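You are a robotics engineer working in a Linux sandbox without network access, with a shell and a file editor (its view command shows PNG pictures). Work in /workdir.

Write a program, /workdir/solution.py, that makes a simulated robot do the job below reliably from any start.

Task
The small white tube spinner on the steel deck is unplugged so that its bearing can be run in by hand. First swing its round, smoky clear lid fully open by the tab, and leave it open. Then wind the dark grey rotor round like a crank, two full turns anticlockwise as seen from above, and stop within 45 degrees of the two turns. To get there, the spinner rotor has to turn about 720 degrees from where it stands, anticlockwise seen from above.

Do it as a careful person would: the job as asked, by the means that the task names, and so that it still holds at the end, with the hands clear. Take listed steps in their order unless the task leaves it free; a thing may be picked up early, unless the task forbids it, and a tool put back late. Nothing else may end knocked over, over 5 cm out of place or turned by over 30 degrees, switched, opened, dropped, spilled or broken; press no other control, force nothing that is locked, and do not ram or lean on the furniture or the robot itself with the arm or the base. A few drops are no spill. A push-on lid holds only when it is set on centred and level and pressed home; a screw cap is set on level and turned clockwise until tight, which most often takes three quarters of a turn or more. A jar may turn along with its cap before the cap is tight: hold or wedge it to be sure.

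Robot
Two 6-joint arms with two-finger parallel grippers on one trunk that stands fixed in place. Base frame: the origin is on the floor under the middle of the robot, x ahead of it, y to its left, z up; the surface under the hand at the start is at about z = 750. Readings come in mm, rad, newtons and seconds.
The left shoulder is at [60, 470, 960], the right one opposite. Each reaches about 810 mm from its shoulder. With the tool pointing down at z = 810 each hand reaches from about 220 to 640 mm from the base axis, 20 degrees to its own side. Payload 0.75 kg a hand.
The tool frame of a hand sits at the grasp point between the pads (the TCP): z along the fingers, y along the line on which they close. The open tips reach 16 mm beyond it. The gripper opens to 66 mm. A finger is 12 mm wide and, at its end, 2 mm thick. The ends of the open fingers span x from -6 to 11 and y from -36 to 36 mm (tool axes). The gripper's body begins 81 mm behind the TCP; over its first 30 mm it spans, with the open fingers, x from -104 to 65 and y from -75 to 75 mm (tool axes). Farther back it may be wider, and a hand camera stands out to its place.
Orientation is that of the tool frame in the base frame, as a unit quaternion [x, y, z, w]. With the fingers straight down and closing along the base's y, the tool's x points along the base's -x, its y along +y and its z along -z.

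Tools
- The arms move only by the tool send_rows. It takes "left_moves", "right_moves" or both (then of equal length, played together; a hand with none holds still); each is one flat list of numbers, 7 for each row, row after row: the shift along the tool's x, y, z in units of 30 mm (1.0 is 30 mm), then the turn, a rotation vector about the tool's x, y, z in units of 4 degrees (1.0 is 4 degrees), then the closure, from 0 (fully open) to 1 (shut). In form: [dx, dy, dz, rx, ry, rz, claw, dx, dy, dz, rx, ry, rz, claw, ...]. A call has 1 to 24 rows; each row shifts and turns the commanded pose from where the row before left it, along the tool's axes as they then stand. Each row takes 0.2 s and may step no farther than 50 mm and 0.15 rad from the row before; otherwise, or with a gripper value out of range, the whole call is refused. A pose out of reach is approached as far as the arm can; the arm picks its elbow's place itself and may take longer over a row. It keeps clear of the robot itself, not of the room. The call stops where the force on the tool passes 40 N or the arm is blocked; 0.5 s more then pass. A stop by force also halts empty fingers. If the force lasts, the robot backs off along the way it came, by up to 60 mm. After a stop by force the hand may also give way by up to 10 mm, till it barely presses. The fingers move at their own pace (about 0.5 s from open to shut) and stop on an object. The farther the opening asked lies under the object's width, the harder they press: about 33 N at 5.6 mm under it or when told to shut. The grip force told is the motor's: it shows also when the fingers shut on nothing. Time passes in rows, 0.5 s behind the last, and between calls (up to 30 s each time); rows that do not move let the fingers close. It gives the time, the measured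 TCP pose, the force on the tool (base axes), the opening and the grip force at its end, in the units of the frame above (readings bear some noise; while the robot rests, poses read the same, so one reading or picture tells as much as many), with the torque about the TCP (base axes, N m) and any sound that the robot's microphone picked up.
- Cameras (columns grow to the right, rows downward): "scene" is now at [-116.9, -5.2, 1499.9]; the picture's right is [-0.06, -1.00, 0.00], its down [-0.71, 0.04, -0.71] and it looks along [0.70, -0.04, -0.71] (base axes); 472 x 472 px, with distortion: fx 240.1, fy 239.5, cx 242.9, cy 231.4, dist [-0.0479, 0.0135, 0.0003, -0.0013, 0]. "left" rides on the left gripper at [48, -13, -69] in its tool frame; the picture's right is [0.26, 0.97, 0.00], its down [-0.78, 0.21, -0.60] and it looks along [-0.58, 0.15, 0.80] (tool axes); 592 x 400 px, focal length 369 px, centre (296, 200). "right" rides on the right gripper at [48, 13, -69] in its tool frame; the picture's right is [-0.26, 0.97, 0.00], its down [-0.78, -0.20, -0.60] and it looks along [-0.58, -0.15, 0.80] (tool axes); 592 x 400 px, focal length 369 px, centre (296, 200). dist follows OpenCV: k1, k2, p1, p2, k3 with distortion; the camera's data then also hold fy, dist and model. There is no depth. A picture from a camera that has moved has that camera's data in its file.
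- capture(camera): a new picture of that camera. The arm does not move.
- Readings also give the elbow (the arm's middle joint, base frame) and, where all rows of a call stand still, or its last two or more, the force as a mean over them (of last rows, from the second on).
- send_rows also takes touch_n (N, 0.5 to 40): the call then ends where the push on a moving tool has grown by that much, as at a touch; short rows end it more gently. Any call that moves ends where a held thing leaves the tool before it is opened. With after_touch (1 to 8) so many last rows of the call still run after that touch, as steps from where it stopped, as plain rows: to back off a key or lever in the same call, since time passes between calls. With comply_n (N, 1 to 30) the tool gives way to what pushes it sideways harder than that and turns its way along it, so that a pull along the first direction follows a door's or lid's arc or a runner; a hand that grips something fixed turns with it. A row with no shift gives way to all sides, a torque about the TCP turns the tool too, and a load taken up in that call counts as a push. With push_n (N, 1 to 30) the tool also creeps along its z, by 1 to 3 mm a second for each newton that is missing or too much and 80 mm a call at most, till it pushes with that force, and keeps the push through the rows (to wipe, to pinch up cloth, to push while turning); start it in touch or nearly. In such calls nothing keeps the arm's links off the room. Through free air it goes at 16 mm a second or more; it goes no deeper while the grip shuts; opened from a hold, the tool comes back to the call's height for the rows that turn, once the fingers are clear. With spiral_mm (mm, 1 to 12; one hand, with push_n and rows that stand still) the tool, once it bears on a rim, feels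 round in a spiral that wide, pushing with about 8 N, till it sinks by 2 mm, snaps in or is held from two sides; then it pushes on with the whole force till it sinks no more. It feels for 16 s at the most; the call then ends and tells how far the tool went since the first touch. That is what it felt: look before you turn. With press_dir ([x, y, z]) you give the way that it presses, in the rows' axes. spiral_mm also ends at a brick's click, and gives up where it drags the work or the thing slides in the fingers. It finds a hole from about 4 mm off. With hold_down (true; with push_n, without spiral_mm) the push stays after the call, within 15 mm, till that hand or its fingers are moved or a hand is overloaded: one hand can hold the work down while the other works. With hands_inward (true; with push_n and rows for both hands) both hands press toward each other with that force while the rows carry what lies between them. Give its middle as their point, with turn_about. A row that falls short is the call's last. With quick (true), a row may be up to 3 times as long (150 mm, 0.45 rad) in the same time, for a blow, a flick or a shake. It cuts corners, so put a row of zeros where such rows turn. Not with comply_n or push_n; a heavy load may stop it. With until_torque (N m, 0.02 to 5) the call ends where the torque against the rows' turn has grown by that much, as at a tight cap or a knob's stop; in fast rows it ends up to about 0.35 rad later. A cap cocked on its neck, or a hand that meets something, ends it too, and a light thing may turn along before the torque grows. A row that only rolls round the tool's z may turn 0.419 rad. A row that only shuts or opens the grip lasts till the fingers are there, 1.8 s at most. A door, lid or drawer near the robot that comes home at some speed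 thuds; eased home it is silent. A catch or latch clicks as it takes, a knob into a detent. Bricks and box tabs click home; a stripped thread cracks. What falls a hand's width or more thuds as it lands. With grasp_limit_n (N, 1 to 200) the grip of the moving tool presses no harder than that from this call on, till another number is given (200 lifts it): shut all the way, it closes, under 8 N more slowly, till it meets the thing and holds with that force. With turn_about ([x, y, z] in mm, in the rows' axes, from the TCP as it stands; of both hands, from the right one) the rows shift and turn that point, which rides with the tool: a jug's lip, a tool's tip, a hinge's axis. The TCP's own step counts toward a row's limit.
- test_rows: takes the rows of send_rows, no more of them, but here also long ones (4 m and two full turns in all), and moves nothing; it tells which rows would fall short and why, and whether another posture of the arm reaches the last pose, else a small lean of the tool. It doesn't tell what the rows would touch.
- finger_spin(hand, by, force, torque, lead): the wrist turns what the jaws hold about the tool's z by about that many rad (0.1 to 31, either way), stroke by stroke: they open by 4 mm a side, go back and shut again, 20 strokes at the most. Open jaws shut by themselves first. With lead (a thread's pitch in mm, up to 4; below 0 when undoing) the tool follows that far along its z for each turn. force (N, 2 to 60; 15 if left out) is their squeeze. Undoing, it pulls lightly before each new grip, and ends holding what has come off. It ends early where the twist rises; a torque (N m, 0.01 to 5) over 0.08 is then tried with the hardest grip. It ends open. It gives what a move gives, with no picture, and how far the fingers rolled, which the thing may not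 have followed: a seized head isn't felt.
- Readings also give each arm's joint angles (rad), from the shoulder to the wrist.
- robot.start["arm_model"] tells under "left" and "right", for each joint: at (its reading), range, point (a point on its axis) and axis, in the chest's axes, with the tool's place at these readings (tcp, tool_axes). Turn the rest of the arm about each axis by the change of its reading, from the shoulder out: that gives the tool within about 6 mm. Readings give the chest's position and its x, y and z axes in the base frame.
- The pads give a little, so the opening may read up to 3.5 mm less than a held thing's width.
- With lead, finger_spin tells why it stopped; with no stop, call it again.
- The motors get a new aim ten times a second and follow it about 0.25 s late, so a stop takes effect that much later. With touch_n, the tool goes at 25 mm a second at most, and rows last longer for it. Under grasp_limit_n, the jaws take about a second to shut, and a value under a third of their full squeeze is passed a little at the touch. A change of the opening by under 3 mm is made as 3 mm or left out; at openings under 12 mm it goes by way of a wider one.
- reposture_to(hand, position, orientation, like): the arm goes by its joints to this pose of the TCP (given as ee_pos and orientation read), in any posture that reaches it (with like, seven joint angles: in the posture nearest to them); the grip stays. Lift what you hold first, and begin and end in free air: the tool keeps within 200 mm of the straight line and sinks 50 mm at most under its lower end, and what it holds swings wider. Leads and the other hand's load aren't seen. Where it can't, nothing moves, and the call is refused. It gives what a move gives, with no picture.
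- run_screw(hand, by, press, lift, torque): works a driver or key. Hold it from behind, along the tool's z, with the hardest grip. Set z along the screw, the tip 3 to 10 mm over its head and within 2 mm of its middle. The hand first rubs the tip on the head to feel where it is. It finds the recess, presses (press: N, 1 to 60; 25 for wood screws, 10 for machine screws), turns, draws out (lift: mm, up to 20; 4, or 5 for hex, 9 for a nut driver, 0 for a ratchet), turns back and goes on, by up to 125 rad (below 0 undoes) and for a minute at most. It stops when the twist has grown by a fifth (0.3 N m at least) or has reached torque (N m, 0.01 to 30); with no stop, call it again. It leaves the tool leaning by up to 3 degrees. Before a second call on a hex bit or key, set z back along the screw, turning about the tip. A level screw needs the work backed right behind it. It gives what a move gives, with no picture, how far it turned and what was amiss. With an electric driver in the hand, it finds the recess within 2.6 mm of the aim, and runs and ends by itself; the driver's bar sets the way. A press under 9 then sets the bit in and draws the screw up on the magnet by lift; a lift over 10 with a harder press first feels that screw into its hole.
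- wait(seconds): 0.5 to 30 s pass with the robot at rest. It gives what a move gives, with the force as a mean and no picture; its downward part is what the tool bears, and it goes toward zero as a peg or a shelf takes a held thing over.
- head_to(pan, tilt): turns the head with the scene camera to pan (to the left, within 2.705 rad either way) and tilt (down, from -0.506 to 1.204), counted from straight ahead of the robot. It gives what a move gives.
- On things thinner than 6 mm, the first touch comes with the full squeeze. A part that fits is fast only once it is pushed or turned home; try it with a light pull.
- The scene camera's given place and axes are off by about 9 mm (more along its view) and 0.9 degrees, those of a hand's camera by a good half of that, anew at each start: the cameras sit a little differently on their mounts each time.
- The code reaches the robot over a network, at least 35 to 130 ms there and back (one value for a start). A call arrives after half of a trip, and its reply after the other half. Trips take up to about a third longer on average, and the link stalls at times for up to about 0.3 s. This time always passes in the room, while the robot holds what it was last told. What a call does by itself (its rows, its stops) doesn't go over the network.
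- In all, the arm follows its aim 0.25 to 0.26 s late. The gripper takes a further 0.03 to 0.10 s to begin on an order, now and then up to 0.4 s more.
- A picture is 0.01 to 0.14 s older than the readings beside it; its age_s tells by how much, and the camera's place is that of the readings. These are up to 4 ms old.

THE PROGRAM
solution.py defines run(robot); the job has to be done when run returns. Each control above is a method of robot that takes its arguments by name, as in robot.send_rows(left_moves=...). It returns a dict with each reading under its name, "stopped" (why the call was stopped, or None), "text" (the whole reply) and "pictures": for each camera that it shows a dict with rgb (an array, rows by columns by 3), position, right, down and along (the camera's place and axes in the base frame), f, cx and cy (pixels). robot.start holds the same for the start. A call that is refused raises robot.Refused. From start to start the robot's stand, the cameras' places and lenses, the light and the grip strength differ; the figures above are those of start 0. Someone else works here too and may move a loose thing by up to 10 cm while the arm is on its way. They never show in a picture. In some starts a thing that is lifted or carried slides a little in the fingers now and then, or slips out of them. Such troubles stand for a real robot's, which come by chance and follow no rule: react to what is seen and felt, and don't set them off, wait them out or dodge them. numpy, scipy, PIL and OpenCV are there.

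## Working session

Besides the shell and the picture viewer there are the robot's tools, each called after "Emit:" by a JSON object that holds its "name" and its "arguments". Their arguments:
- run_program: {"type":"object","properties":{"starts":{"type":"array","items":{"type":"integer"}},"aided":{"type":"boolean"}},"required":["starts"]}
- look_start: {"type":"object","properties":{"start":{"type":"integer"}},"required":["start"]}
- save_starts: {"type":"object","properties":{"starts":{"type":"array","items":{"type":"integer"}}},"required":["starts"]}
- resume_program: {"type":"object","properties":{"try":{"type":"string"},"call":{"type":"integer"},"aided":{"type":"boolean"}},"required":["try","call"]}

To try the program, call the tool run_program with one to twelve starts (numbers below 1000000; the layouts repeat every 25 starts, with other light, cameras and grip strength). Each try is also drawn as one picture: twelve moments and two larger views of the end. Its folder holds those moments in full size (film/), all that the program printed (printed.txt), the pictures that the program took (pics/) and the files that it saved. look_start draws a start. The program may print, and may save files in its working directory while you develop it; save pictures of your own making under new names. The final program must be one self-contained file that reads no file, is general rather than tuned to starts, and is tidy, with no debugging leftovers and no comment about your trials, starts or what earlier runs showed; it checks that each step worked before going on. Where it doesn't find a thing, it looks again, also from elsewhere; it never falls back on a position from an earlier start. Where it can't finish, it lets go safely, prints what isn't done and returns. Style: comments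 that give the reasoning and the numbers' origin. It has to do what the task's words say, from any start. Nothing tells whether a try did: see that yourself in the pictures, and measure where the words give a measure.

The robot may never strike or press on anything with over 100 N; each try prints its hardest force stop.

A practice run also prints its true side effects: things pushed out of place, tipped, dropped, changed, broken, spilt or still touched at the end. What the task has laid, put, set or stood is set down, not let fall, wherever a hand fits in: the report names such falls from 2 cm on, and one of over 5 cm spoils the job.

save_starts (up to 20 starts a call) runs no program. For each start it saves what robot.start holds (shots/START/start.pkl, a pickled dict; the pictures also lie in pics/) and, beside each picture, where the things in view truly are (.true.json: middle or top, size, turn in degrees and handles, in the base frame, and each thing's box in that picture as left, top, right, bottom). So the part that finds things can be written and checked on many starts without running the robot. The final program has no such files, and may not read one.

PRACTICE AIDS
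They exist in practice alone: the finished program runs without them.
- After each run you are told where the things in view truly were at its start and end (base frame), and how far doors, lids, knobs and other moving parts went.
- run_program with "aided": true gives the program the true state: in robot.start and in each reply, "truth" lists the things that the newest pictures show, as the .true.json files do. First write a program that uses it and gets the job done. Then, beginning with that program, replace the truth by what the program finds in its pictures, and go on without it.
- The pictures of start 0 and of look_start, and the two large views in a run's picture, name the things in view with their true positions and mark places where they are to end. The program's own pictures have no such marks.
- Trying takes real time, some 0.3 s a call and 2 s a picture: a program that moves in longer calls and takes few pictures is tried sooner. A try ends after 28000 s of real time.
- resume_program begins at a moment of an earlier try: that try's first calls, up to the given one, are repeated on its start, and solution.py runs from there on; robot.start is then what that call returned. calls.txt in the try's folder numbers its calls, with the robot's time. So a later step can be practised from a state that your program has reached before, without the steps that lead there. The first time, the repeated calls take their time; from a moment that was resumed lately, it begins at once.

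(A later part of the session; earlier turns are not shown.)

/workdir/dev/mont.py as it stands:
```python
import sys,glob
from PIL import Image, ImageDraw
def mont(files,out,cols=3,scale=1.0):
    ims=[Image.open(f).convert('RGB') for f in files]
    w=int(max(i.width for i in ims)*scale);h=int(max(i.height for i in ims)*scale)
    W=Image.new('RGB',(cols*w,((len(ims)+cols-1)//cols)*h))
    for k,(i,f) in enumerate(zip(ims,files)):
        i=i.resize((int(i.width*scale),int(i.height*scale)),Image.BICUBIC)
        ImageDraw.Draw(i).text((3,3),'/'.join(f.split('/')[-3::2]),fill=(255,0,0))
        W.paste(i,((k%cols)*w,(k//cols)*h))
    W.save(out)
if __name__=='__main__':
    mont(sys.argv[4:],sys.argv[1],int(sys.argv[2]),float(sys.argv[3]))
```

Emit:
{"name": "run_program", "arguments": {"starts": [200,201,208,303,304,310,406,407,415,5025,5009,5020], "aided": false}}

```text
start 200: the program ran to its end; ended at 231 s after 146 calls; force stops 0; side effects: none; picture: runs/014_start200/film.png
truly, at the start (base frame, mm): spinner lid middle [500.0, -3.0, 861.0], turned to -0.0 degrees (shut 0.0, open 105.0); spinner rotor middle [500.0, 0.0, 825.0], turned to 0.0 degrees (shut 0.0, open 360.0); tube spinner plug middle [440.0, 250.0, 769.0], turned -84.0 degrees; tube spinner cord middle [450.0, 160.0, 764.0]; spin button middle [540.0, -98.0, 819.0], slid to -0.0 (shut 0.0, open 3.0); tube spinner middle [500.0, -25.0, 781.0], turned -90.0 degrees; mixer start button middle [590.0, 370.0, 807.0], slid to -0.0 (shut 0.0, open 3.0); tube cap middle [616.0, -162.0, 797.0], turned -112.0 degrees
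truly, at the end (base frame, mm): spinner lid middle [500.0, 130.0, 873.0], turned to 105.0 degrees (shut 0.0, open 105.0); spinner rotor middle [500.0, 0.0, 825.0], turned to 720.0 degrees (shut 0.0, open 360.0); tube spinner plug middle [440.0, 250.0, 769.0], turned -84.0 degrees; tube spinner cord middle [449.0, 160.0, 764.0]; spin button middle [540.0, -98.0, 819.0], slid to -0.0 (shut 0.0, open 3.0); mixer platform hood middle [586.0, 481.0, 872.0], turned to -0.0 degrees (shut 0.0, open 140.0); tube spinner middle [500.0, -25.0, 781.0], turned -90.0 degrees; tube cap middle [607.0, -353.0, 797.0], turned -120.0 degrees; tube cap middle [620.0, -251.0, 797.0], turned -75.0 degrees; tube cap middle [616.0, -162.0, 797.0], turned -112.0 degrees
truly, parts that move: spinner lid turns from 0 (shut) to 105 (open) degrees: -0 at the start, -0 to 105 on the way, 105 at the end; spinner rotor turns from 0 (shut) to 360 (open) degrees: 0 at the start, 0 to 720 on the way, 720 at the end; spin button slides from 0 (shut) to 3 (open) mm: -0 at the start, -0 to -0 on the way, -0 at the end; mixer start button slides from 0 (shut) to 3 (open) mm: -0 at the start, -0 to -0 on the way, -0 at the end; mixer platform hood turns from 0 (shut) to 140 (open) degrees: -0 at the start, -0 to -0 on the way, -0 at the end; vortexer mode dial turns from 0 (shut) to 90 (open) degrees: 0 at the start, 0 to 0 on the way, 0 at the end; vortexer cup slides from 0 (shut) to 3 (open) mm: -0 at the start, -0 to -0 on the way, -0 at the end; mixer platform slides from -5 (shut) to 5 (open) mm: 0 at the start, 0 to 0 on the way, 0 at the end
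Done: the lid is fully open and the rotor is wound by 720 degrees.

start 201: the program ran to its end; ended at 268 s after 158 calls; force stops 0; side effects: none; picture: runs/014_start201/film.png
truly, at the start (base frame, mm): spinner lid middle [450.0, 97.0, 861.0], turned to -0.0 degrees (shut 0.0, open 105.0); spinner rotor middle [450.0, 100.0, 825.0], turned to 0.0 degrees (shut 0.0, open 360.0); spin button middle [490.0, 2.0, 819.0], slid to -0.0 (shut 0.0, open 3.0); tube spinner middle [450.0, 75.0, 781.0], turned -90.0 degrees; tube cap middle [566.0, -62.0, 797.0], turned -112.0 degrees; tube spinner plug middle [390.0, 350.0, 769.0], turned -84.0 degrees; tube spinner cord middle [400.0, 260.0, 764.0]; sample tube middle [566.0, -62.0, 775.0], turned -112.0 degrees; tube cap middle [570.0, -151.0, 797.0], turned -75.0 degrees; tube cap middle [603.0, -78.0, 797.0], turned -90.0 degrees; sample tube middle [570.0, -151.0, 775.0], turned -75.0 degrees; tube cap middle [620.0, -59.0, 797.0], turned -88.0 degrees; sample tube middle [603.0, -78.0, 775.0], turned -90.0 degrees; tube cap middle [621.0, -95.0, 797.0], turned -101.0 degrees; tube cap middle [557.0, -253.0, 797.0], turned -120.0 degrees; tube cap middle [622.0, -113.0, 797.0], turned -64.0 degrees
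truly, at the end (base frame, mm): spinner lid middle [450.0, 230.0, 873.0], turned to 105.0 degrees (shut 0.0, open 105.0); spinner rotor middle [450.0, 100.0, 825.0], turned to 715.9 degrees (shut 0.0, open 360.0); tube spinner plug middle [390.0, 350.0, 769.0], turned -84.0 degrees; tube spinner cord middle [400.0, 260.0, 764.0]; tube spinner middle [450.0, 75.0, 781.0], turned -90.0 degrees; tube cap middle [557.0, -253.0, 797.0], turned -120.0 degrees; sample tube middle [557.0, -253.0, 775.0], turned -120.0 degrees; tube cap middle [570.0, -151.0, 797.0], turned -75.0 degrees; spin button middle [490.0, 2.0, 819.0], slid to -0.0 (shut 0.0, open 3.0); tube cap middle [611.0, -258.0, 797.0], turned -83.0 degrees; sample tube middle [570.0, -151.0, 775.0], turned -75.0 degrees; tube cap middle [603.0, -347.0, 797.0], turned -96.0 degrees; tube rack middle [580.0, -300.0, 763.0], turned -95.0 degrees; tube cap middle [566.0, -62.0, 797.0], turned -112.0 degrees; expired sample tube middle [611.0, -258.0, 775.0], turned -83.0 degrees; sample tube middle [603.0, -347.0, 775.0], turned -96.0 degrees
truly, parts that move: spinner lid turns from 0 (shut) to 105 (open) degrees: -0 at the start, -0 to 105 on the way, 105 at the end; spinner rotor turns from 0 (shut) to 360 (open) degrees: 0 at the start, 0 to 715.9 on the way, 715.9 at the end; spin button slides from 0 (shut) to 3 (open) mm: -0 at the start, -0 to -0 on the way, -0 at the end; mixer start button slides from 0 (shut) to 3 (open) mm: -0 at the start, -0 to -0 on the way, -0 at the end; vortexer mode dial turns from 0 (shut) to 90 (open) degrees: 0 at the start, 0 to 0 on the way, 0 at the end; vortexer cup slides from 0 (shut) to 3 (open) mm: -0 at the start, -0 to -0 on the way, -0 at the end; mixer platform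 hood turns from 0 (shut) to 140 (open) degrees: -0 at the start, -0 to -0 on the way, -0 at the end; mixer platform slides from -5 (shut) to 5 (open) mm: 0 at the start, 0 to 0 on the way, 0 at the end
Backing off: the left camera does not find the spinner.
Done: the lid is fully open and the rotor is wound by 716 degrees.

start 208: the program ran to its end; ended at 303 s after 180 calls; force stops 0; side effects: none; picture: runs/014_start208/film.png
truly, at the start (base frame, mm): spinner lid middle [450.0, 47.0, 861.0], turned to -0.0 degrees (shut 0.0, open 105.0); spinner rotor middle [450.0, 50.0, 825.0], turned to 0.0 degrees (shut 0.0, open 360.0); spin button middle [490.0, -48.0, 819.0], slid to -0.0 (shut 0.0, open 3.0); tube spinner middle [450.0, 25.0, 781.0], turned -90.0 degrees; tube spinner cord middle [400.0, 210.0, 764.0]; tube spinner plug middle [390.0, 300.0, 769.0], turned -84.0 degrees; tube cap middle [566.0, -112.0, 797.0], turned -112.0 degrees; sample tube middle [566.0, -112.0, 775.0], turned -112.0 degrees; tube cap middle [570.0, -201.0, 797.0], turned -75.0 degrees; tube cap middle [603.0, -128.0, 797.0], turned -90.0 degrees; sample tube middle [570.0, -201.0, 775.0], turned -75.0 degrees; tube cap middle [620.0, -109.0, 797.0], turned -88.0 degrees; sample tube middle [603.0, -128.0, 775.0], turned -90.0 degrees; tube cap middle [621.0, -145.0, 797.0], turned -101.0 degrees; tube cap middle [557.0, -303.0, 797.0], turned -120.0 degrees; tube cap middle [622.0, -163.0, 797.0], turned -64.0 degrees
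truly, at the end (base frame, mm): spinner lid middle [428.0, 186.0, 873.0], turned to 105.0 degrees (shut 0.0, open 105.0); spinner rotor middle [441.0, 57.0, 825.0], turned to 727.5 degrees (shut 0.0, open 360.0); tube spinner plug middle [389.0, 301.0, 769.0], turned -93.0 degrees; tube spinner cord middle [384.0, 221.0, 765.0]; tube cap middle [557.0, -303.0, 797.0], turned -120.0 degrees; spin button middle [490.0, -36.0, 819.0], slid to -0.0 (shut 0.0, open 3.0); tube spinner middle [443.0, 33.0, 781.0], turned -84.0 degrees; tube cap middle [570.0, -201.0, 797.0], turned -75.0 degrees; sample tube middle [557.0, -303.0, 775.0], turned -120.0 degrees; sample tube middle [570.0, -201.0, 775.0], turned -75.0 degrees; tube cap middle [566.0, -112.0, 797.0], turned -112.0 degrees; mixer platform hood middle [536.0, 531.0, 872.0], turned to -0.0 degrees (shut 0.0, open 140.0); tube cap middle [611.0, -308.0, 797.0], turned -83.0 degrees; sample tube middle [566.0, -112.0, 775.0], turned -112.0 degrees; tube rack middle [580.0, -350.0, 763.0], turned -95.0 degrees; tube cap middle [603.0, -128.0, 797.0], turned -90.0 degrees
truly, parts that move: spinner lid turns from 0 (shut) to 105 (open) degrees: -0 at the start, -0 to 105 on the way, 105 at the end; spinner rotor turns from 0 (shut) to 360 (open) degrees: 0 at the start, -0.1 to 727.5 on the way, 727.5 at the end; spin button slides from 0 (shut) to 3 (open) mm: -0 at the start, -0 to -0 on the way, -0 at the end; mixer start button slides from 0 (shut) to 3 (open) mm: -0 at the start, -0 to -0 on the way, -0 at the end; mixer platform hood turns from 0 (shut) to 140 (open) degrees: -0 at the start, -0 to -0 on the way, -0 at the end; vortexer mode dial turns from 0 (shut) to 90 (open) degrees: 0 at the start, 0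 to 0 on the way, 0 at the end; vortexer cup slides from 0 (shut) to 3 (open) mm: -0 at the start, -0 to -0 on the way, -0 at the end; mixer platform slides from -5 (shut) to 5 (open) mm: 0 at the start, 0 to 0 on the way, 0 at the end
Backing off: the spinner has shifted.
Done: the lid is fully open and the rotor is wound by 725 degrees.

start 303: the program ran to its end; ended at 226 s after 146 calls; force stops 0; side effects: none; picture: runs/014_start303/film.png
truly, at the start (base frame, mm): spinner lid middle [500.0, -3.0, 861.0], turned to -0.0 degrees (shut 0.0, open 105.0); spinner rotor middle [500.0, 0.0, 825.0], turned to 0.0 degrees (shut 0.0, open 360.0); spin button middle [540.0, -98.0, 819.0], slid to -0.0 (shut 0.0, open 3.0); tube spinner middle [500.0, -25.0, 781.0], turned -90.0 degrees; tube spinner cord middle [450.0, 160.0, 764.0]; tube spinner plug middle [440.0, 250.0, 769.0], turned -84.0 degrees; tube cap middle [616.0, -162.0, 797.0], turned -112.0 degrees; sample tube middle [616.0, -162.0, 775.0], turned -112.0 degrees; tube cap middle [620.0, -251.0, 797.0], turned -75.0 degrees; tube cap middle [653.0, -178.0, 797.0], turned -90.0 degrees; sample tube middle [620.0, -251.0, 775.0], turned -75.0 degrees; tube cap middle [670.0, -159.0, 797.0], turned -88.0 degrees; sample tube middle [653.0, -178.0, 775.0], turned -90.0 degrees; tube cap middle [671.0, -195.0, 797.0], turned -101.0 degrees; tube cap middle [607.0, -353.0, 797.0], turned -120.0 degrees; tube cap middle [672.0, -213.0, 797.0], turned -64.0 degrees
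truly, at the end (base frame, mm): spinner lid middle [499.0, 130.0, 873.0], turned to 105.0 degrees (shut 0.0, open 105.0); spinner rotor middle [500.0, 0.0, 825.0], turned to 715.0 degrees (shut 0.0, open 360.0); tube spinner plug middle [440.0, 250.0, 769.0], turned -84.0 degrees; tube spinner cord middle [449.0, 160.0, 764.0]; spin button middle [541.0, -98.0, 819.0], slid to -0.0 (shut 0.0, open 3.0); mixer platform hood middle [586.0, 481.0, 872.0], turned to -0.0 degrees (shut 0.0, open 140.0); tube spinner middle [500.0, -25.0, 781.0], turned -90.0 degrees; tube cap middle [607.0, -353.0, 797.0], turned -120.0 degrees; tube cap middle [620.0, -251.0, 797.0], turned -75.0 degrees; tube cap middle [616.0, -162.0, 797.0], turned -112.0 degrees; sample tube middle [607.0, -353.0, 775.0], turned -120.0 degrees
truly, parts that move: spinner lid turns from 0 (shut) to 105 (open) degrees: -0 at the start, -0 to 105 on the way, 105 at the end; spinner rotor turns from 0 (shut) to 360 (open) degrees: 0 at the start, 0 to 715 on the way, 715 at the end; spin button slides from 0 (shut) to 3 (open) mm: -0 at the start, -0 to -0 on the way, -0 at the end; mixer start button slides from 0 (shut) to 3 (open) mm: -0 at the start, -0 to -0 on the way, -0 at the end; mixer platform hood turns from 0 (shut) to 140 (open) degrees: -0 at the start, -0 to -0 on the way, -0 at the end; vortexer mode dial turns from 0 (shut) to 90 (open) degrees: 0 at the start, 0 to 0 on the way, 0 at the end; vortexer cup slides from 0 (shut) to 3 (open) mm: -0 at the start, -0 to -0 on the way, -0 at the end; mixer platform slides from -5 (shut) to 5 (open) mm: 0 at the start, 0 to 0 on the way, 0 at the end
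Done: the lid is fully open and the rotor is wound by 715 degrees.

start 304: the program ran to its end; ended at 251 s after 151 calls; force stops 0; side effects: none; picture: runs/014_start304/film.png
truly, at the start (base frame, mm): spinner lid middle [450.0, 97.0, 861.0], turned to -0.0 degrees (shut 0.0, open 105.0); spinner rotor middle [450.0, 100.0, 825.0], turned to 0.0 degrees (shut 0.0, open 360.0); spin button middle [490.0, 2.0, 819.0], slid to -0.0 (shut 0.0, open 3.0); tube spinner middle [450.0, 75.0, 781.0], turned -90.0 degrees; tube spinner cord middle [400.0, 260.0, 764.0]; tube spinner plug middle [390.0, 350.0, 769.0], turned -84.0 degrees; tube cap middle [566.0, -61.0, 797.0], turned -112.0 degrees; sample tube middle [566.0, -61.0, 775.0], turned -112.0 degrees; tube cap middle [570.0, -151.0, 797.0], turned -75.0 degrees; tube cap middle [603.0, -78.0, 797.0], turned -90.0 degrees; sample tube middle [570.0, -151.0, 775.0], turned -75.0 degrees; tube cap middle [620.0, -59.0, 797.0], turned -88.0 degrees; sample tube middle [603.0, -78.0, 775.0], turned -90.0 degrees; tube cap middle [621.0, -95.0, 797.0], turned -101.0 degrees; tube cap middle [622.0, -113.0, 797.0], turned -64.0 degrees; tube rack middle [595.0, -105.0, 763.0], turned -87.0 degrees
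truly, at the end (base frame, mm): spinner lid middle [444.0, 231.0, 873.0], turned to 105.0 degrees (shut 0.0, open 105.0); spinner rotor middle [447.0, 102.0, 825.0], turned to 718.3 degrees (shut 0.0, open 360.0); tube spinner plug middle [390.0, 350.0, 769.0], turned -84.0 degrees; tube spinner cord middle [396.0, 261.0, 764.0]; tube spinner middle [448.0, 77.0, 781.0], turned -89.0 degrees; tube cap middle [557.0, -253.0, 797.0], turned -120.0 degrees; sample tube middle [557.0, -253.0, 775.0], turned -120.0 degrees; tube cap middle [570.0, -151.0, 797.0], turned -75.0 degrees; spin button middle [490.0, 5.0, 819.0], slid to -0.0 (shut 0.0, open 3.0); tube cap middle [611.0, -258.0, 797.0], turned -83.0 degrees; sample tube middle [570.0, -151.0, 775.0], turned -75.0 degrees; tube cap middle [603.0, -347.0, 797.0], turned -96.0 degrees; tube rack middle [580.0, -300.0, 763.0], turned -95.0 degrees; tube cap middle [566.0, -61.0, 797.0], turned -112.0 degrees; expired sample tube middle [611.0, -258.0, 775.0], turned -83.0 degrees; sample tube middle [603.0, -347.0, 775.0], turned -96.0 degrees
truly, parts that move: spinner lid turns from 0 (shut) to 105 (open) degrees: -0 at the start, -0 to 105 on the way, 105 at the end; spinner rotor turns from 0 (shut) to 360 (open) degrees: 0 at the start, 0 to 718.3 on the way, 718.3 at the end; spin button slides from 0 (shut) to 3 (open) mm: -0 at the start, -0 to -0 on the way, -0 at the end; vortexer mode dial turns from 0 (shut) to 90 (open) degrees: 0 at the start, 0 to 0 on the way, 0 at the end; vortexer cup slides from 0 (shut) to 3 (open) mm: -0 at the start, -0 to -0 on the way, -0 at the end; mixer platform hood turns from 0 (shut) to 140 (open) degrees: -0 at the start, -0 to -0 on the way, -0 at the end; mixer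 platform slides from -5 (shut) to 5 (open) mm: 0 at the start, 0 to 0 on the way, 0 at the end; store button slides from 0 (shut) to 3 (open) mm: -0 at the start, -0 to -0 on the way, -0 at the end
Done: the lid is fully open and the rotor is wound by 717 degrees.

start 310: the program ran to its end; ended at 243 s after 147 calls; force stops 0; side effects: none; picture: runs/014_start310/film.png
truly, at the start (base frame, mm): spinner lid middle [450.0, 47.0, 861.0], turned to -0.0 degrees (shut 0.0, open 105.0); spinner rotor middle [450.0, 50.0, 825.0], turned to 0.0 degrees (shut 0.0, open 360.0); spin button middle [490.0, -48.0, 819.0], slid to -0.0 (shut 0.0, open 3.0); tube spinner middle [450.0, 25.0, 781.0], turned -90.0 degrees; tube spinner plug middle [390.0, 300.0, 769.0], turned -84.0 degrees; tube spinner cord middle [400.0, 210.0, 764.0]; tube cap middle [566.0, -112.0, 797.0], turned -112.0 degrees; sample tube middle [566.0, -112.0, 775.0], turned -112.0 degrees; tube cap middle [570.0, -201.0, 797.0], turned -75.0 degrees; tube cap middle [603.0, -128.0, 797.0], turned -90.0 degrees; tube cap middle [620.0, -109.0, 797.0], turned -88.0 degrees; sample tube middle [570.0, -201.0, 775.0], turned -75.0 degrees; sample tube middle [603.0, -128.0, 775.0], turned -90.0 degrees; vortexer mode dial middle [632.0, 42.0, 817.0], turned to 0.0 degrees (shut 0.0, open 90.0); tube cap middle [621.0, -145.0, 797.0], turned -101.0 degrees; tube cap middle [622.0, -163.0, 797.0], turned -64.0 degrees
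truly, at the end (base frame, mm): spinner lid middle [450.0, 180.0, 873.0], turned to 105.0 degrees (shut 0.0, open 105.0); spinner rotor middle [450.0, 50.0, 825.0], turned to 716.0 degrees (shut 0.0, open 360.0); tube spinner plug middle [390.0, 300.0, 769.0], turned -84.0 degrees; tube spinner cord middle [400.0, 210.0, 764.0]; spin button middle [490.0, -48.0, 819.0], slid to -0.0 (shut 0.0, open 3.0); tube cap middle [557.0, -303.0, 797.0], turned -120.0 degrees; tube spinner middle [450.0, 25.0, 781.0], turned -90.0 degrees; tube cap middle [570.0, -201.0, 797.0], turned -75.0 degrees; sample tube middle [557.0, -303.0, 775.0], turned -120.0 degrees; mixer platform hood middle [536.0, 531.0, 872.0], turned to -0.0 degrees (shut 0.0, open 140.0); sample tube middle [570.0, -201.0, 775.0], turned -75.0 degrees; tube cap middle [566.0, -112.0, 797.0], turned -112.0 degrees; tube cap middle [611.0, -308.0, 797.0], turned -83.0 degrees; sample tube middle [566.0, -112.0, 775.0], turned -112.0 degrees; tube rack middle [580.0, -350.0, 763.0], turned -95.0 degrees; tube cap middle [603.0, -128.0, 797.0], turned -90.0 degrees
truly, parts that move: spinner lid turns from 0 (shut) to 105 (open) degrees: -0 at the start, -0 to 105 on the way, 105 at the end; spinner rotor turns from 0 (shut) to 360 (open) degrees: 0 at the start, 0 to 716 on the way, 716 at the end; spin button slides from 0 (shut) to 3 (open) mm: -0 at the start, -0 to -0 on the way, -0 at the end; vortexer mode dial turns from 0 (shut) to 90 (open) degrees: 0 at the start, 0 to 0 on the way, 0 at the end; mixer start button slides from 0 (shut) to 3 (open) mm: -0 at the start, -0 to -0 on the way, -0 at the end; mixer platform hood turns from 0 (shut) to 140 (open) degrees: -0 at the start, -0 to -0 on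 the way, -0 at the end; vortexer cup slides from 0 (shut) to 3 (open) mm: -0 at the start, -0 to -0 on the way, -0 at the end; mixer platform slides from -5 (shut) to 5 (open) mm: 0 at the start, 0 to 0 on the way, 0 at the end
Done: the lid is fully open and the rotor is wound by 716 degrees.

start 406: the program ran to its end; ended at 237 s after 149 calls; force stops 0; side effects: none; picture: runs/014_start406/film.png
truly, at the start (base frame, mm): spinner lid middle [500.0, -3.0, 861.0], turned to -0.0 degrees (shut 0.0, open 105.0); spinner rotor middle [500.0, 0.0, 825.0], turned to 0.0 degrees (shut 0.0, open 360.0); tube spinner plug middle [440.0, 250.0, 769.0], turned -84.0 degrees; tube spinner cord middle [450.0, 160.0, 764.0]; tube spinner middle [500.0, -25.0, 781.0], turned -90.0 degrees; spin button middle [540.0, -98.0, 819.0], slid to -0.0 (shut 0.0, open 3.0); mixer start button middle [590.0, 370.0, 807.0], slid to -0.0 (shut 0.0, open 3.0)
truly, at the end (base frame, mm): spinner lid middle [500.0, 130.0, 873.0], turned to 105.0 degrees (shut 0.0, open 105.0); spinner rotor middle [500.0, 0.0, 825.0], turned to 716.2 degrees (shut 0.0, open 360.0); tube spinner plug middle [440.0, 250.0, 769.0], turned -84.0 degrees; tube spinner cord middle [450.0, 160.0, 764.0]; spin button middle [540.0, -98.0, 819.0], slid to -0.0 (shut 0.0, open 3.0); mixer platform hood middle [586.0, 481.0, 872.0], turned to -0.0 degrees (shut 0.0, open 140.0); tube spinner middle [500.0, -25.0, 781.0], turned -90.0 degrees; tube cap middle [607.0, -353.0, 797.0], turned -120.0 degrees; tube cap middle [620.0, -251.0, 797.0], turned -75.0 degrees; tube cap middle [616.0, -162.0, 797.0], turned -112.0 degrees; sample tube middle [607.0, -353.0, 775.0], turned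 -120.0 degrees; sample tube middle [620.0, -251.0, 775.0], turned -75.0 degrees
truly, parts that move: spinner lid turns from 0 (shut) to 105 (open) degrees: -0 at the start, -0 to 105 on the way, 105 at the end; spinner rotor turns from 0 (shut) to 360 (open) degrees: 0 at the start, 0 to 716.2 on the way, 716.2 at the end; spin button slides from 0 (shut) to 3 (open) mm: -0 at the start, -0 to -0 on the way, -0 at the end; mixer start button slides from 0 (shut) to 3 (open) mm: -0 at the start, -0 to -0 on the way, -0 at the end; mixer platform hood turns from 0 (shut) to 140 (open) degrees: -0 at the start, -0 to -0 on the way, -0 at the end; vortexer mode dial turns from 0 (shut) to 90 (open) degrees: 0 at the start, 0 to 0 on the way, 0 at the end; mixer platform slides from -5 (shut) to 5 (open) mm: 0 at the start, 0 to 0 on the way, 0 at the end; vortexer cup slides from 0 (shut) to 3 (open) mm: -0 at the start, -0 to -0 on the way, -0 at the end
Done: the lid is fully open and the rotor is wound by 716 degrees.

start 407: the program ran to its end; ended at 236 s after 147 calls; force stops 0; side effects: none; picture: runs/014_start407/film.png
truly, at the start (base frame, mm): spinner lid middle [450.0, 97.0, 861.0], turned to -0.0 degrees (shut 0.0, open 105.0); spinner rotor middle [450.0, 100.0, 825.0], turned to 0.0 degrees (shut 0.0, open 360.0); tube spinner cord middle [400.0, 260.0, 764.0]; tube spinner plug middle [390.0, 350.0, 769.0], turned -84.0 degrees; spin button middle [490.0, 2.0, 819.0], slid to -0.0 (shut 0.0, open 3.0); tube spinner middle [450.0, 75.0, 781.0], turned -90.0 degrees; tube cap middle [566.0, -62.0, 797.0], turned -112.0 degrees; sample tube middle [566.0, -62.0, 775.0], turned -112.0 degrees; tube cap middle [570.0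, -151.0, 797.0], turned -75.0 degrees; vortexer mode dial middle [632.0, 92.0, 817.0], turned to 0.0 degrees (shut 0.0, open 90.0); tube cap middle [603.0, -78.0, 797.0], turned -90.0 degrees; sample tube middle [570.0, -151.0, 775.0], turned -75.0 degrees; tube cap middle [620.0, -59.0, 797.0], turned -88.0 degrees; sample tube middle [603.0, -78.0, 775.0], turned -90.0 degrees; tube cap middle [621.0, -95.0, 797.0], turned -101.0 degrees; mixer platform hood middle [536.0, 581.0, 872.0], turned to -0.0 degrees (shut 0.0, open 140.0)
truly, at the end (base frame, mm): spinner lid middle [450.0, 230.0, 873.0], turned to 105.0 degrees (shut 0.0, open 105.0); spinner rotor middle [450.0, 100.0, 825.0], turned to 716.3 degrees (shut 0.0, open 360.0); tube spinner plug middle [390.0, 350.0, 769.0], turned -84.0 degrees; tube spinner cord middle [400.0, 260.0, 764.0]; tube spinner middle [450.0, 75.0, 781.0], turned -90.0 degrees; tube cap middle [557.0, -253.0, 797.0], turned -120.0 degrees; sample tube middle [557.0, -253.0, 775.0], turned -120.0 degrees; tube cap middle [570.0, -151.0, 797.0], turned -75.0 degrees; spin button middle [490.0, 2.0, 819.0], slid to -0.0 (shut 0.0, open 3.0); tube cap middle [611.0, -258.0, 797.0], turned -83.0 degrees; sample tube middle [570.0, -151.0, 775.0], turned -75.0 degrees; tube cap middle [603.0, -347.0, 797.0], turned -96.0 degrees; tube rack middle [580.0, -300.0, 763.0], turned -95.0 degrees; tube cap middle [566.0, -62.0, 797.0], turned -112.0 degrees; expired sample tube middle [611.0, -258.0, 775.0], turned -83.0 degrees
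truly, parts that move: spinner lid turns from 0 (shut) to 105 (open) degrees: -0 at the start, -0 to 105 on the way, 105 at the end; spinner rotor turns from 0 (shut) to 360 (open) degrees: 0 at the start, 0 to 716.3 on the way, 716.3 at the end; spin button slides from 0 (shut) to 3 (open) mm: -0 at the start, -0 to -0 on the way, -0 at the end; vortexer mode dial turns from 0 (shut) to 90 (open) degrees: 0 at the start, 0 to 0 on the way, 0 at the end; mixer platform hood turns from 0 (shut) to 140 (open) degrees: -0 at the start, -0 to -0 on the way, -0 at the end; vortexer cup slides from 0 (shut) to 3 (open) mm: -0 at the start, -0 to -0 on the way, -0 at the end; mixer platform slides from -5 (shut) to 5 (open) mm: 0 at the start, 0 to 0 on the way, 0 at the end; cell main switch turns from 0 (shut) to 90 (open) degrees: 90 at the start, 90 to 90 on the way, 90 at the end
Done: the lid is fully open and the rotor is wound by 717 degrees.

start 415: the program ran to its end; ended at 236 s after 145 calls; force stops 0; side effects: none; picture: runs/014_start415/film.png
truly, at the start (base frame, mm): spinner lid middle [450.0, 47.0, 861.0], turned to -0.0 degrees (shut 0.0, open 105.0); spinner rotor middle [450.0, 50.0, 825.0], turned to 0.0 degrees (shut 0.0, open 360.0); spin button middle [490.0, -48.0, 819.0], slid to -0.0 (shut 0.0, open 3.0); tube spinner middle [450.0, 25.0, 781.0], turned -90.0 degrees; tube spinner plug middle [390.0, 300.0, 769.0], turned -84.0 degrees; tube spinner cord middle [400.0, 210.0, 764.0]; tube cap middle [566.0, -112.0, 797.0], turned -112.0 degrees; sample tube middle [566.0, -112.0, 775.0], turned -112.0 degrees; tube cap middle [570.0, -201.0, 797.0], turned -75.0 degrees; tube cap middle [603.0, -128.0, 797.0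], turned -90.0 degrees; sample tube middle [570.0, -201.0, 775.0], turned -75.0 degrees; tube cap middle [620.0, -109.0, 797.0], turned -88.0 degrees; sample tube middle [603.0, -128.0, 775.0], turned -90.0 degrees; tube cap middle [621.0, -145.0, 797.0], turned -101.0 degrees; tube cap middle [622.0, -163.0, 797.0], turned -64.0 degrees; tube rack middle [595.0, -155.0, 763.0], turned -87.0 degrees
truly, at the end (base frame, mm): spinner lid middle [456.0, 182.0, 873.0], turned to 105.0 degrees (shut 0.0, open 105.0); spinner rotor middle [453.0, 52.0, 825.0], turned to 715.7 degrees (shut 0.0, open 360.0); tube spinner plug middle [391.0, 300.0, 769.0], turned -82.0 degrees; tube spinner cord middle [404.0, 209.0, 763.0]; spin button middle [490.0, -47.0, 819.0], slid to -0.0 (shut 0.0, open 3.0); tube cap middle [557.0, -303.0, 797.0], turned -120.0 degrees; tube cap middle [570.0, -201.0, 797.0], turned -75.0 degrees; tube spinner middle [452.0, 27.0, 781.0], turned -92.0 degrees; sample tube middle [557.0, -303.0, 775.0], turned -120.0 degrees; mixer platform hood middle [536.0, 531.0, 872.0], turned to -0.0 degrees (shut 0.0, open 140.0); sample tube middle [570.0, -201.0, 775.0], turned -75.0 degrees; tube cap middle [566.0, -112.0, 797.0], turned -112.0 degrees; tube cap middle [611.0, -308.0, 797.0], turned -83.0 degrees; sample tube middle [566.0, -112.0, 775.0], turned -112.0 degrees; tube rack middle [580.0, -350.0, 763.0], turned -95.0 degrees; tube cap middle [603.0, -128.0, 797.0], turned -90.0 degrees
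truly, parts that move: spinner lid turns from 0 (shut) to 105 (open) degrees: -0 at the start, -0 to 105 on the way, 105 at the end; spinner rotor turns from 0 (shut) to 360 (open) degrees: 0 at the start, -0.6 to 715.7 on the way, 715.7 at the end; spin button slides from 0 (shut) to 3 (open) mm: -0 at the start, -0 to -0 on the way, -0 at the end; mixer start button slides from 0 (shut) to 3 (open) mm: -0 at the start, -0 to -0 on the way, -0 at the end; mixer platform hood turns from 0 (shut) to 140 (open) degrees: -0 at the start, -0 to -0 on the way, -0 at the end; vortexer mode dial turns from 0 (shut) to 90 (open) degrees: 0 at the start, 0 to 0 on the way, 0 at the end; vortexer cup slides from 0 (shut) to 3 (open) mm: -0 at the start, -0 to -0 on the way, -0 at the end; mixer platform slides from -5 (shut) to 5 (open) mm: 0 at the start, 0 to 0 on the way, 0 at the end
Done: the lid is fully open and the rotor is wound by 716 degrees.

start 5025: the program ran to its end; ended at 226 s after 149 calls; force stops 0; side effects: none; picture: runs/014_start5025/film.png
truly, at the start (base frame, mm): spinner lid middle [500.0, -3.0, 861.0], turned to -0.0 degrees (shut 0.0, open 105.0); spinner rotor middle [500.0, 0.0, 825.0], turned to 0.0 degrees (shut 0.0, open 360.0); spin button middle [540.0, -98.0, 819.0], slid to -0.0 (shut 0.0, open 3.0); tube spinner middle [500.0, -25.0, 781.0], turned -90.0 degrees; tube spinner cord middle [450.0, 160.0, 764.0]; tube cap middle [616.0, -161.0, 797.0], turned -112.0 degrees; tube spinner plug middle [440.0, 250.0, 769.0], turned -84.0 degrees; sample tube middle [616.0, -161.0, 775.0], turned -112.0 degrees; tube cap middle [620.0, -251.0, 797.0], turned -75.0 degrees; tube cap middle [653.0, -178.0,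 797.0], turned -90.0 degrees; sample tube middle [620.0, -251.0, 775.0], turned -75.0 degrees; tube cap middle [670.0, -159.0, 797.0], turned -88.0 degrees; sample tube middle [653.0, -178.0, 775.0], turned -90.0 degrees; tube cap middle [607.0, -353.0, 797.0], turned -120.0 degrees; tube cap middle [671.0, -195.0, 797.0], turned -101.0 degrees; tube cap middle [672.0, -213.0, 797.0], turned -64.0 degrees
truly, at the end (base frame, mm): spinner lid middle [493.0, 132.0, 873.0], turned to 105.0 degrees (shut 0.0, open 105.0); spinner rotor middle [498.0, 3.0, 825.0], turned to 717.5 degrees (shut 0.0, open 360.0); tube spinner plug middle [440.0, 250.0, 769.0], turned -84.0 degrees; tube spinner cord middle [445.0, 162.0, 764.0]; spin button middle [542.0, -94.0, 819.0], slid to -0.0 (shut 0.0, open 3.0); mixer platform hood middle [586.0, 481.0, 872.0], turned to -0.0 degrees (shut 0.0, open 140.0); tube spinner middle [499.0, -22.0, 781.0], turned -88.0 degrees; tube cap middle [607.0, -353.0, 797.0], turned -120.0 degrees; tube cap middle [620.0, -251.0, 797.0], turned -75.0 degrees; tube cap middle [616.0, -161.0, 797.0], turned -112.0 degrees
truly, parts that move: spinner lid turns from 0 (shut) to 105 (open) degrees: -0 at the start, -0 to 105 on the way, 105 at the end; spinner rotor turns from 0 (shut) to 360 (open) degrees: 0 at the start, 0 to 717.5 on the way, 717.5 at the end; spin button slides from 0 (shut) to 3 (open) mm: -0 at the start, -0 to -0 on the way, -0 at the end; mixer start button slides from 0 (shut) to 3 (open) mm: -0 at the start, -0 to -0 on the way, -0 at the end; mixer platform hood turns from 0 (shut) to 140 (open) degrees: -0 at the start, -0 to -0 on the way, -0 at the end; vortexer mode dial turns from 0 (shut) to 90 (open) degrees: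 0 at the start, 0 to 0 on the way, 0 at the end; vortexer cup slides from 0 (shut) to 3 (open) mm: -0 at the start, -0 to -0 on the way, -0 at the end; mixer platform slides from -5 (shut) to 5 (open) mm: 0 at the start, 0 to 0 on the way, 0 at the end
Done: the lid is fully open and the rotor is wound by 717 degrees.

start 5009: the program ran to its end; ended at 244 s after 147 calls; force stops 0; side effects: none; picture: runs/014_start5009/film.png
truly, at the start (base frame, mm): spinner lid middle [450.0, 97.0, 861.0], turned to -0.0 degrees (shut 0.0, open 105.0); spinner rotor middle [450.0, 100.0, 825.0], turned to 0.0 degrees (shut 0.0, open 360.0); spin button middle [490.0, 2.0, 819.0], slid to -0.0 (shut 0.0, open 3.0); tube spinner plug middle [390.0, 350.0, 769.0], turned -84.0 degrees; tube spinner middle [450.0, 75.0, 781.0], turned -90.0 degrees; tube spinner cord middle [400.0, 260.0, 764.0]; tube cap middle [566.0, -62.0, 797.0], turned -112.0 degrees; tube cap middle [570.0, -151.0, 797.0], turned -75.0 degrees; sample tube middle [566.0, -62.0, 775.0], turned -112.0 degrees; tube cap middle [603.0, -78.0, 797.0], turned -90.0 degrees; sample tube middle [570.0, -151.0, 775.0], turned -75.0 degrees; mixer start button middle [540.0, 470.0, 807.0], slid to -0.0 (shut 0.0, open 3.0); tube cap middle [557.0, -253.0, 797.0], turned -120.0 degrees; tube cap middle [620.0, -59.0, 797.0], turned -88.0 degrees; sample tube middle [603.0, -78.0, 775.0], turned -90.0 degrees; tube cap middle [621.0, -95.0, 797.0], turned -101.0 degrees
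truly, at the end (base frame, mm): spinner lid middle [450.0, 230.0, 873.0], turned to 105.0 degrees (shut 0.0, open 105.0); spinner rotor middle [450.0, 100.0, 825.0], turned to 718.2 degrees (shut 0.0, open 360.0); tube spinner plug middle [390.0, 350.0, 769.0], turned -84.0 degrees; tube spinner cord middle [400.0, 260.0, 764.0]; tube spinner middle [450.0, 75.0, 781.0], turned -90.0 degrees; tube cap middle [557.0, -253.0, 797.0], turned -120.0 degrees; sample tube middle [557.0, -253.0, 775.0], turned -120.0 degrees; tube cap middle [570.0, -151.0, 797.0], turned -75.0 degrees; spin button middle [490.0, 2.0, 819.0], slid to -0.0 (shut 0.0, open 3.0); sample tube middle [570.0, -151.0, 775.0], turned -75.0 degrees; tube cap middle [611.0, -258.0, 797.0], turned -83.0 degrees; tube cap middle [603.0, -347.0, 797.0], turned -96.0 degrees; tube rack middle [580.0, -300.0, 763.0], turned -95.0 degrees; tube cap middle [566.0, -62.0, 797.0], turned -112.0 degrees; expired sample tube middle [611.0, -258.0, 775.0], turned -83.0 degrees; sample tube middle [603.0, -347.0, 775.0], turned -96.0 degrees
truly, parts that move: spinner lid turns from 0 (shut) to 105 (open) degrees: -0 at the start, -0 to 105 on the way, 105 at the end; spinner rotor turns from 0 (shut) to 360 (open) degrees: 0 at the start, 0 to 718.2 on the way, 718.2 at the end; spin button slides from 0 (shut) to 3 (open) mm: -0 at the start, -0 to -0 on the way, -0 at the end; mixer start button slides from 0 (shut) to 3 (open) mm: -0 at the start, -0 to -0 on the way, -0 at the end; vortexer mode dial turns from 0 (shut) to 90 (open) degrees: 0 at the start, 0 to 0 on the way, 0 at the end; vortexer cup slides from 0 (shut) to 3 (open) mm: -0 at the start, -0 to -0 on the way, -0 at the end; mixer platform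 hood turns from 0 (shut) to 140 (open) degrees: -0 at the start, -0 to -0 on the way, -0 at the end; mixer platform slides from -5 (shut) to 5 (open) mm: 0 at the start, 0 to 0 on the way, 0 at the end
Done: the lid is fully open and the rotor is wound by 717 degrees.

start 5020: the program ran to its end; ended at 240 s after 147 calls; force stops 0; side effects: none; picture: runs/014_start5020/film.png
truly, at the start (base frame, mm): spinner lid middle [450.0, 47.0, 861.0], turned to -0.0 degrees (shut 0.0, open 105.0); spinner rotor middle [450.0, 50.0, 825.0], turned to 0.0 degrees (shut 0.0, open 360.0); tube spinner plug middle [390.0, 300.0, 769.0], turned -84.0 degrees; tube spinner cord middle [400.0, 210.0, 764.0]; spin button middle [490.0, -48.0, 819.0], slid to -0.0 (shut 0.0, open 3.0); tube spinner middle [450.0, 25.0, 781.0], turned -90.0 degrees; mixer start button middle [540.0, 420.0, 807.0], slid to -0.0 (shut 0.0, open 3.0); mixer platform hood middle [536.0, 531.0, 872.0], turned to -0.0 degrees (shut 0.0, open 140.0); tube cap middle [566.0, -111.0, 797.0], turned -112.0 degrees; sample tube middle [566.0, -111.0, 775.0], turned -112.0 degrees; tube cap middle [570.0, -201.0, 797.0], turned -75.0 degrees; vortexer mode dial middle [632.0, 42.0, 817.0], turned to 0.0 degrees (shut 0.0, open 90.0); tube cap middle [603.0, -128.0, 797.0], turned -90.0 degrees; sample tube middle [570.0, -201.0, 775.0], turned -75.0 degrees; tube cap middle [620.0, -109.0, 797.0], turned -88.0 degrees; sample tube middle [603.0, -128.0, 775.0], turned -90.0 degrees
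truly, at the end (base frame, mm): spinner lid middle [449.0, 180.0, 873.0], turned to 105.0 degrees (shut 0.0, open 105.0); spinner rotor middle [450.0, 50.0, 825.0], turned to 716.5 degrees (shut 0.0, open 360.0); tube spinner plug middle [390.0, 300.0, 769.0], turned -84.0 degrees; tube spinner cord middle [399.0, 210.0, 764.0]; spin button middle [490.0, -48.0, 819.0], slid to -0.0 (shut 0.0, open 3.0); tube cap middle [557.0, -303.0, 797.0], turned -120.0 degrees; tube spinner middle [450.0, 25.0, 781.0], turned -90.0 degrees; tube cap middle [570.0, -201.0, 797.0], turned -75.0 degrees; sample tube middle [557.0, -303.0, 775.0], turned -120.0 degrees; mixer platform hood middle [536.0, 531.0, 872.0], turned to -0.0 degrees (shut 0.0, open 140.0); sample tube middle [570.0, -201.0, 775.0], turned -75.0 degrees; tube cap middle [566.0, -111.0, 797.0], turned -112.0 degrees; tube cap middle [611.0, -308.0, 797.0], turned -83.0 degrees; sample tube middle [566.0, -111.0, 775.0], turned -112.0 degrees; tube rack middle [580.0, -350.0, 763.0], turned -95.0 degrees; tube cap middle [603.0, -128.0, 797.0], turned -90.0 degrees
truly, parts that move: spinner lid turns from 0 (shut) to 105 (open) degrees: -0 at the start, -0 to 105 on the way, 105 at the end; spinner rotor turns from 0 (shut) to 360 (open) degrees: 0 at the start, 0 to 716.5 on the way, 716.5 at the end; spin button slides from 0 (shut) to 3 (open) mm: -0 at the start, -0 to -0 on the way, -0 at the end; mixer start button slides from 0 (shut) to 3 (open) mm: -0 at the start, -0 to -0 on the way, -0 at the end; mixer platform hood turns from 0 (shut) to 140 (open) degrees: -0 at the start, -0 to -0 on the way, -0 at the end; vortexer mode dial turns from 0 (shut) to 90 (open) degrees: 0 at the start, 0 to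 0 on the way, 0 at the end; vortexer cup slides from 0 (shut) to 3 (open) mm: -0 at the start, -0 to -0 on the way, -0 at the end; mixer platform slides from -5 (shut) to 5 (open) mm: 0 at the start, 0 to 0 on the way, 0 at the end
Done: the lid is fully open and the rotor is wound by 717 degrees.
```

```bash
cd /workdir; md5sum solution.py dev/main.py runs/014_start208/solution.py; for s in 201 208; do echo == $s; cat runs/014_start$s/printed.txt; ls runs/014_start$s/pics | grep png | tr '\n' ' '; echo; done
```

```text
623f9acee92e7c56d9e265e07b2db516  solution.py
623f9acee92e7c56d9e265e07b2db516  dev/main.py
623f9acee92e7c56d9e265e07b2db516  runs/014_start208/solution.py
== 201
Backing off: the left camera does not find the spinner.
Done: the lid is fully open and the rotor is wound by 716 degrees.
000_left.png 000_right.png 000_scene.png 005_scene.png 009_left.png 012_left.png 020_scene.png 024_left.png 027_left.png 029_left.png 047_left.png 049_left.png 059_left.png 067_scene.png 069_left.png 073_right.png 076_left.png 080_left.png 086_left.png 090_left.png 097_right.png 100_right.png 104_right.png 107_right.png 110_right.png 113_right.png 117_right.png 120_right.png 123_right.png 127_right.png 130_right.png 133_right.png 136_right.png 140_right.png 143_right.png 146_right.png 149_right.png 153_right.png 156_right.png 159_right.png 162_right.png 165_right.png 169_right.png 172_right.png 175_right.png 180_left.png 
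== 208
Backing off: the spinner has shifted.
Done: the lid is fully open and the rotor is wound by 725 degrees.
000_left.png 000_right.png 000_scene.png 005_scene.png 009_left.png 012_left.png 014_left.png 033_left.png 035_left.png 045_left.png 053_scene.png 056_left.png 060_right.png 063_left.png 068_left.png 074_left.png 078_left.png 085_right.png 088_right.png 092_right.png 095_right.png 098_right.png 102_right.png 105_right.png 108_right.png 112_right.png 115_right.png 118_right.png 122_right.png 125_right.png 128_right.png 132_right.png 135_right.png 138_right.png 142_right.png 145_right.png 153_scene.png 155_left.png 159_right.png 161_left.png 166_left.png 172_left.png 175_left.png 182_right.png 185_right.png 188_right.png 191_right.png 195_right.png 198_right.png 201_right.png 206_left.png 
```

View /workdir/runs/014_start208/film.png

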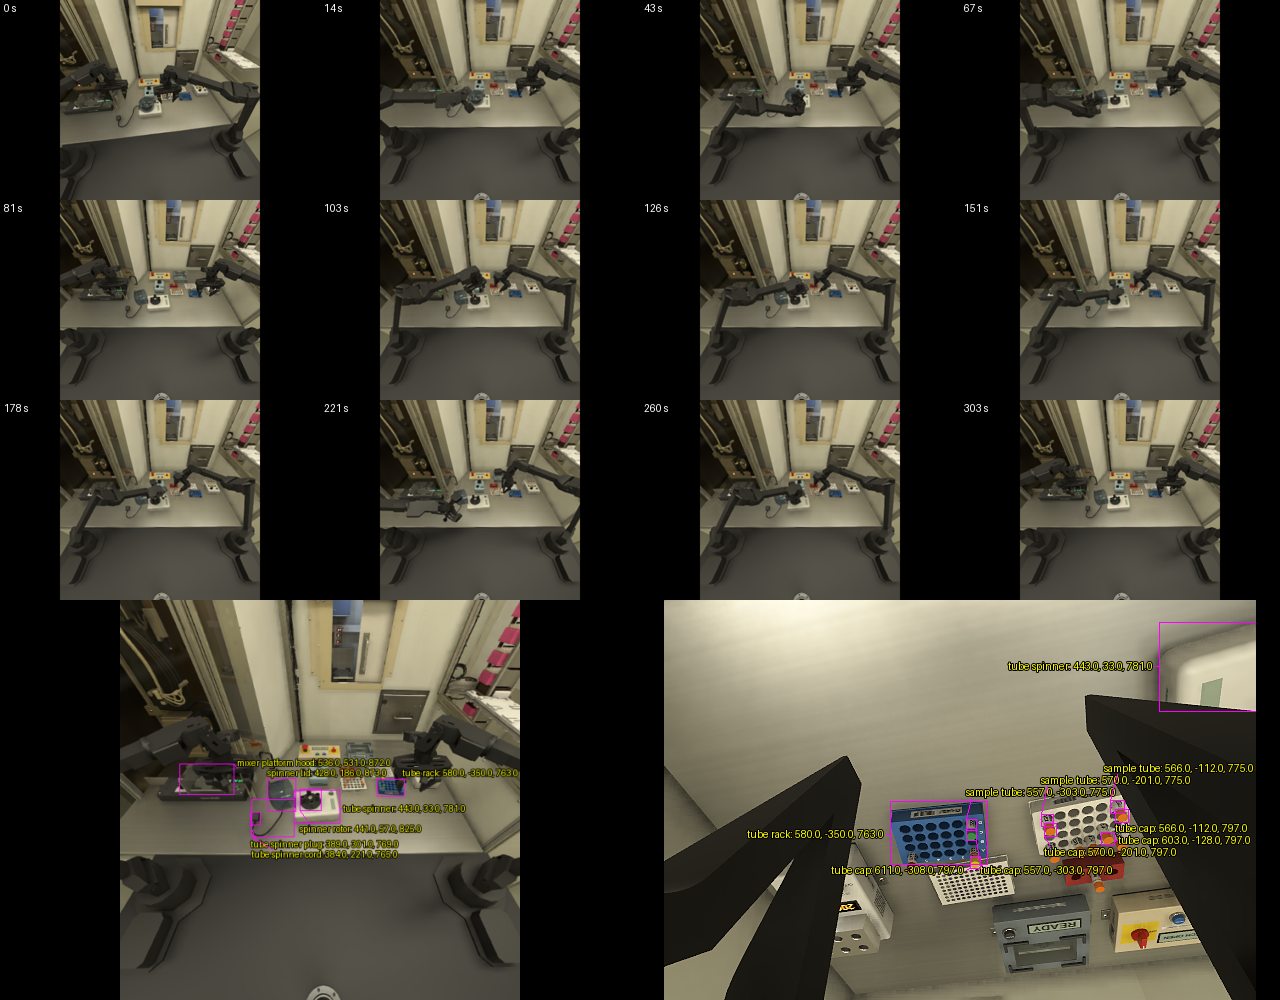

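```bash
cd /workdir; P=runs/014_start208/pics; Q=runs/014_start201/pics; python3 dev/mont.py /tmp/a.png 4 0.65 $P/060_right.png $P/085_right.png $P/098_right.png $P/102_right.png $P/105_right.png $P/108_right.png $P/118_right.png $P/138_right.png $P/142_right.png $P/145_right.png $Q/012_left.png $Q/027_left.png
```

```text
(no output)
```

View /tmp/a.png

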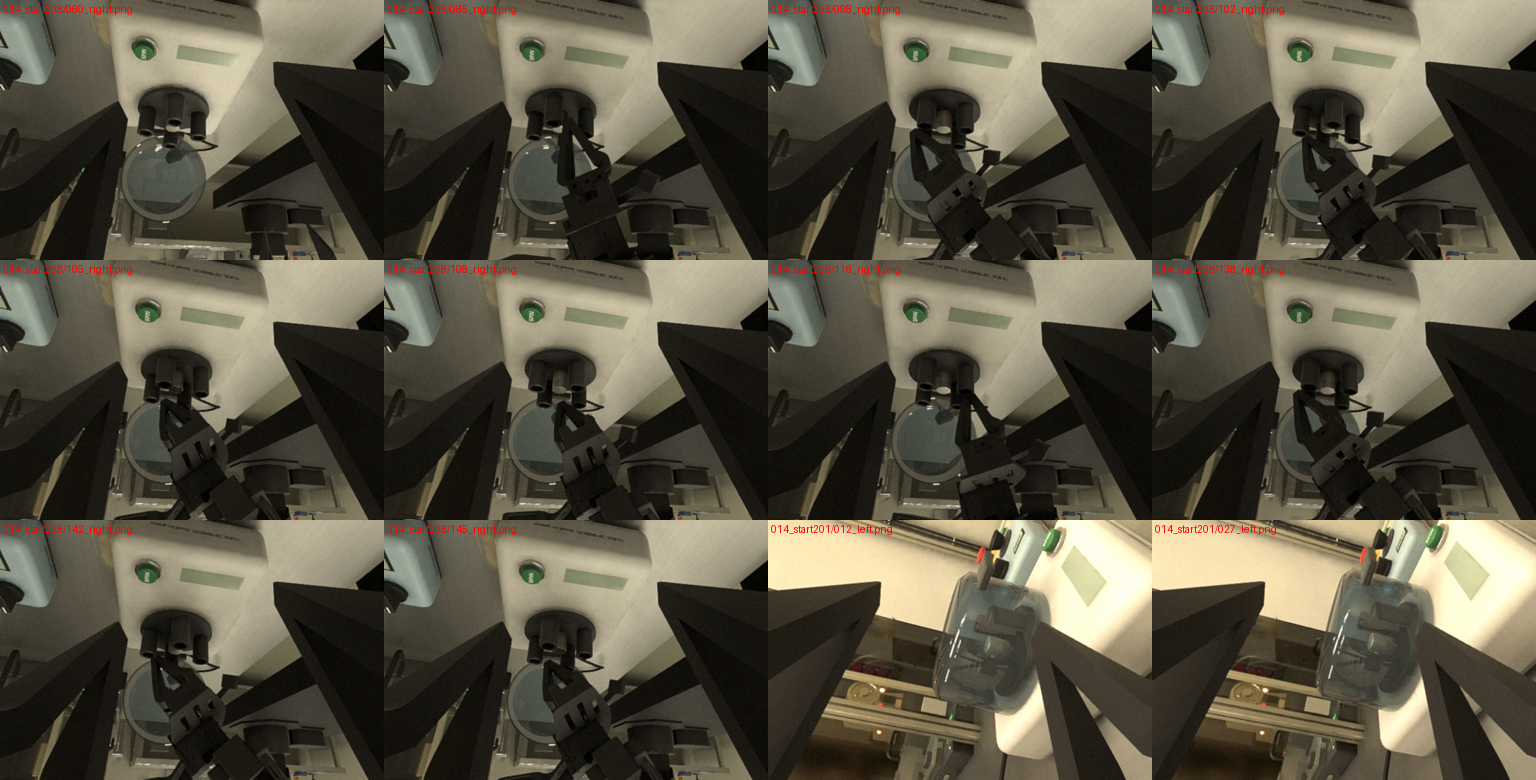

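```bash
cd /workdir; cp solution.py dev/final_v2_12of12.py; cat dev/main.py dev/dbg.py > solution.py; python3 -m py_compile solution.py && echo ok
```

```text
ok
```

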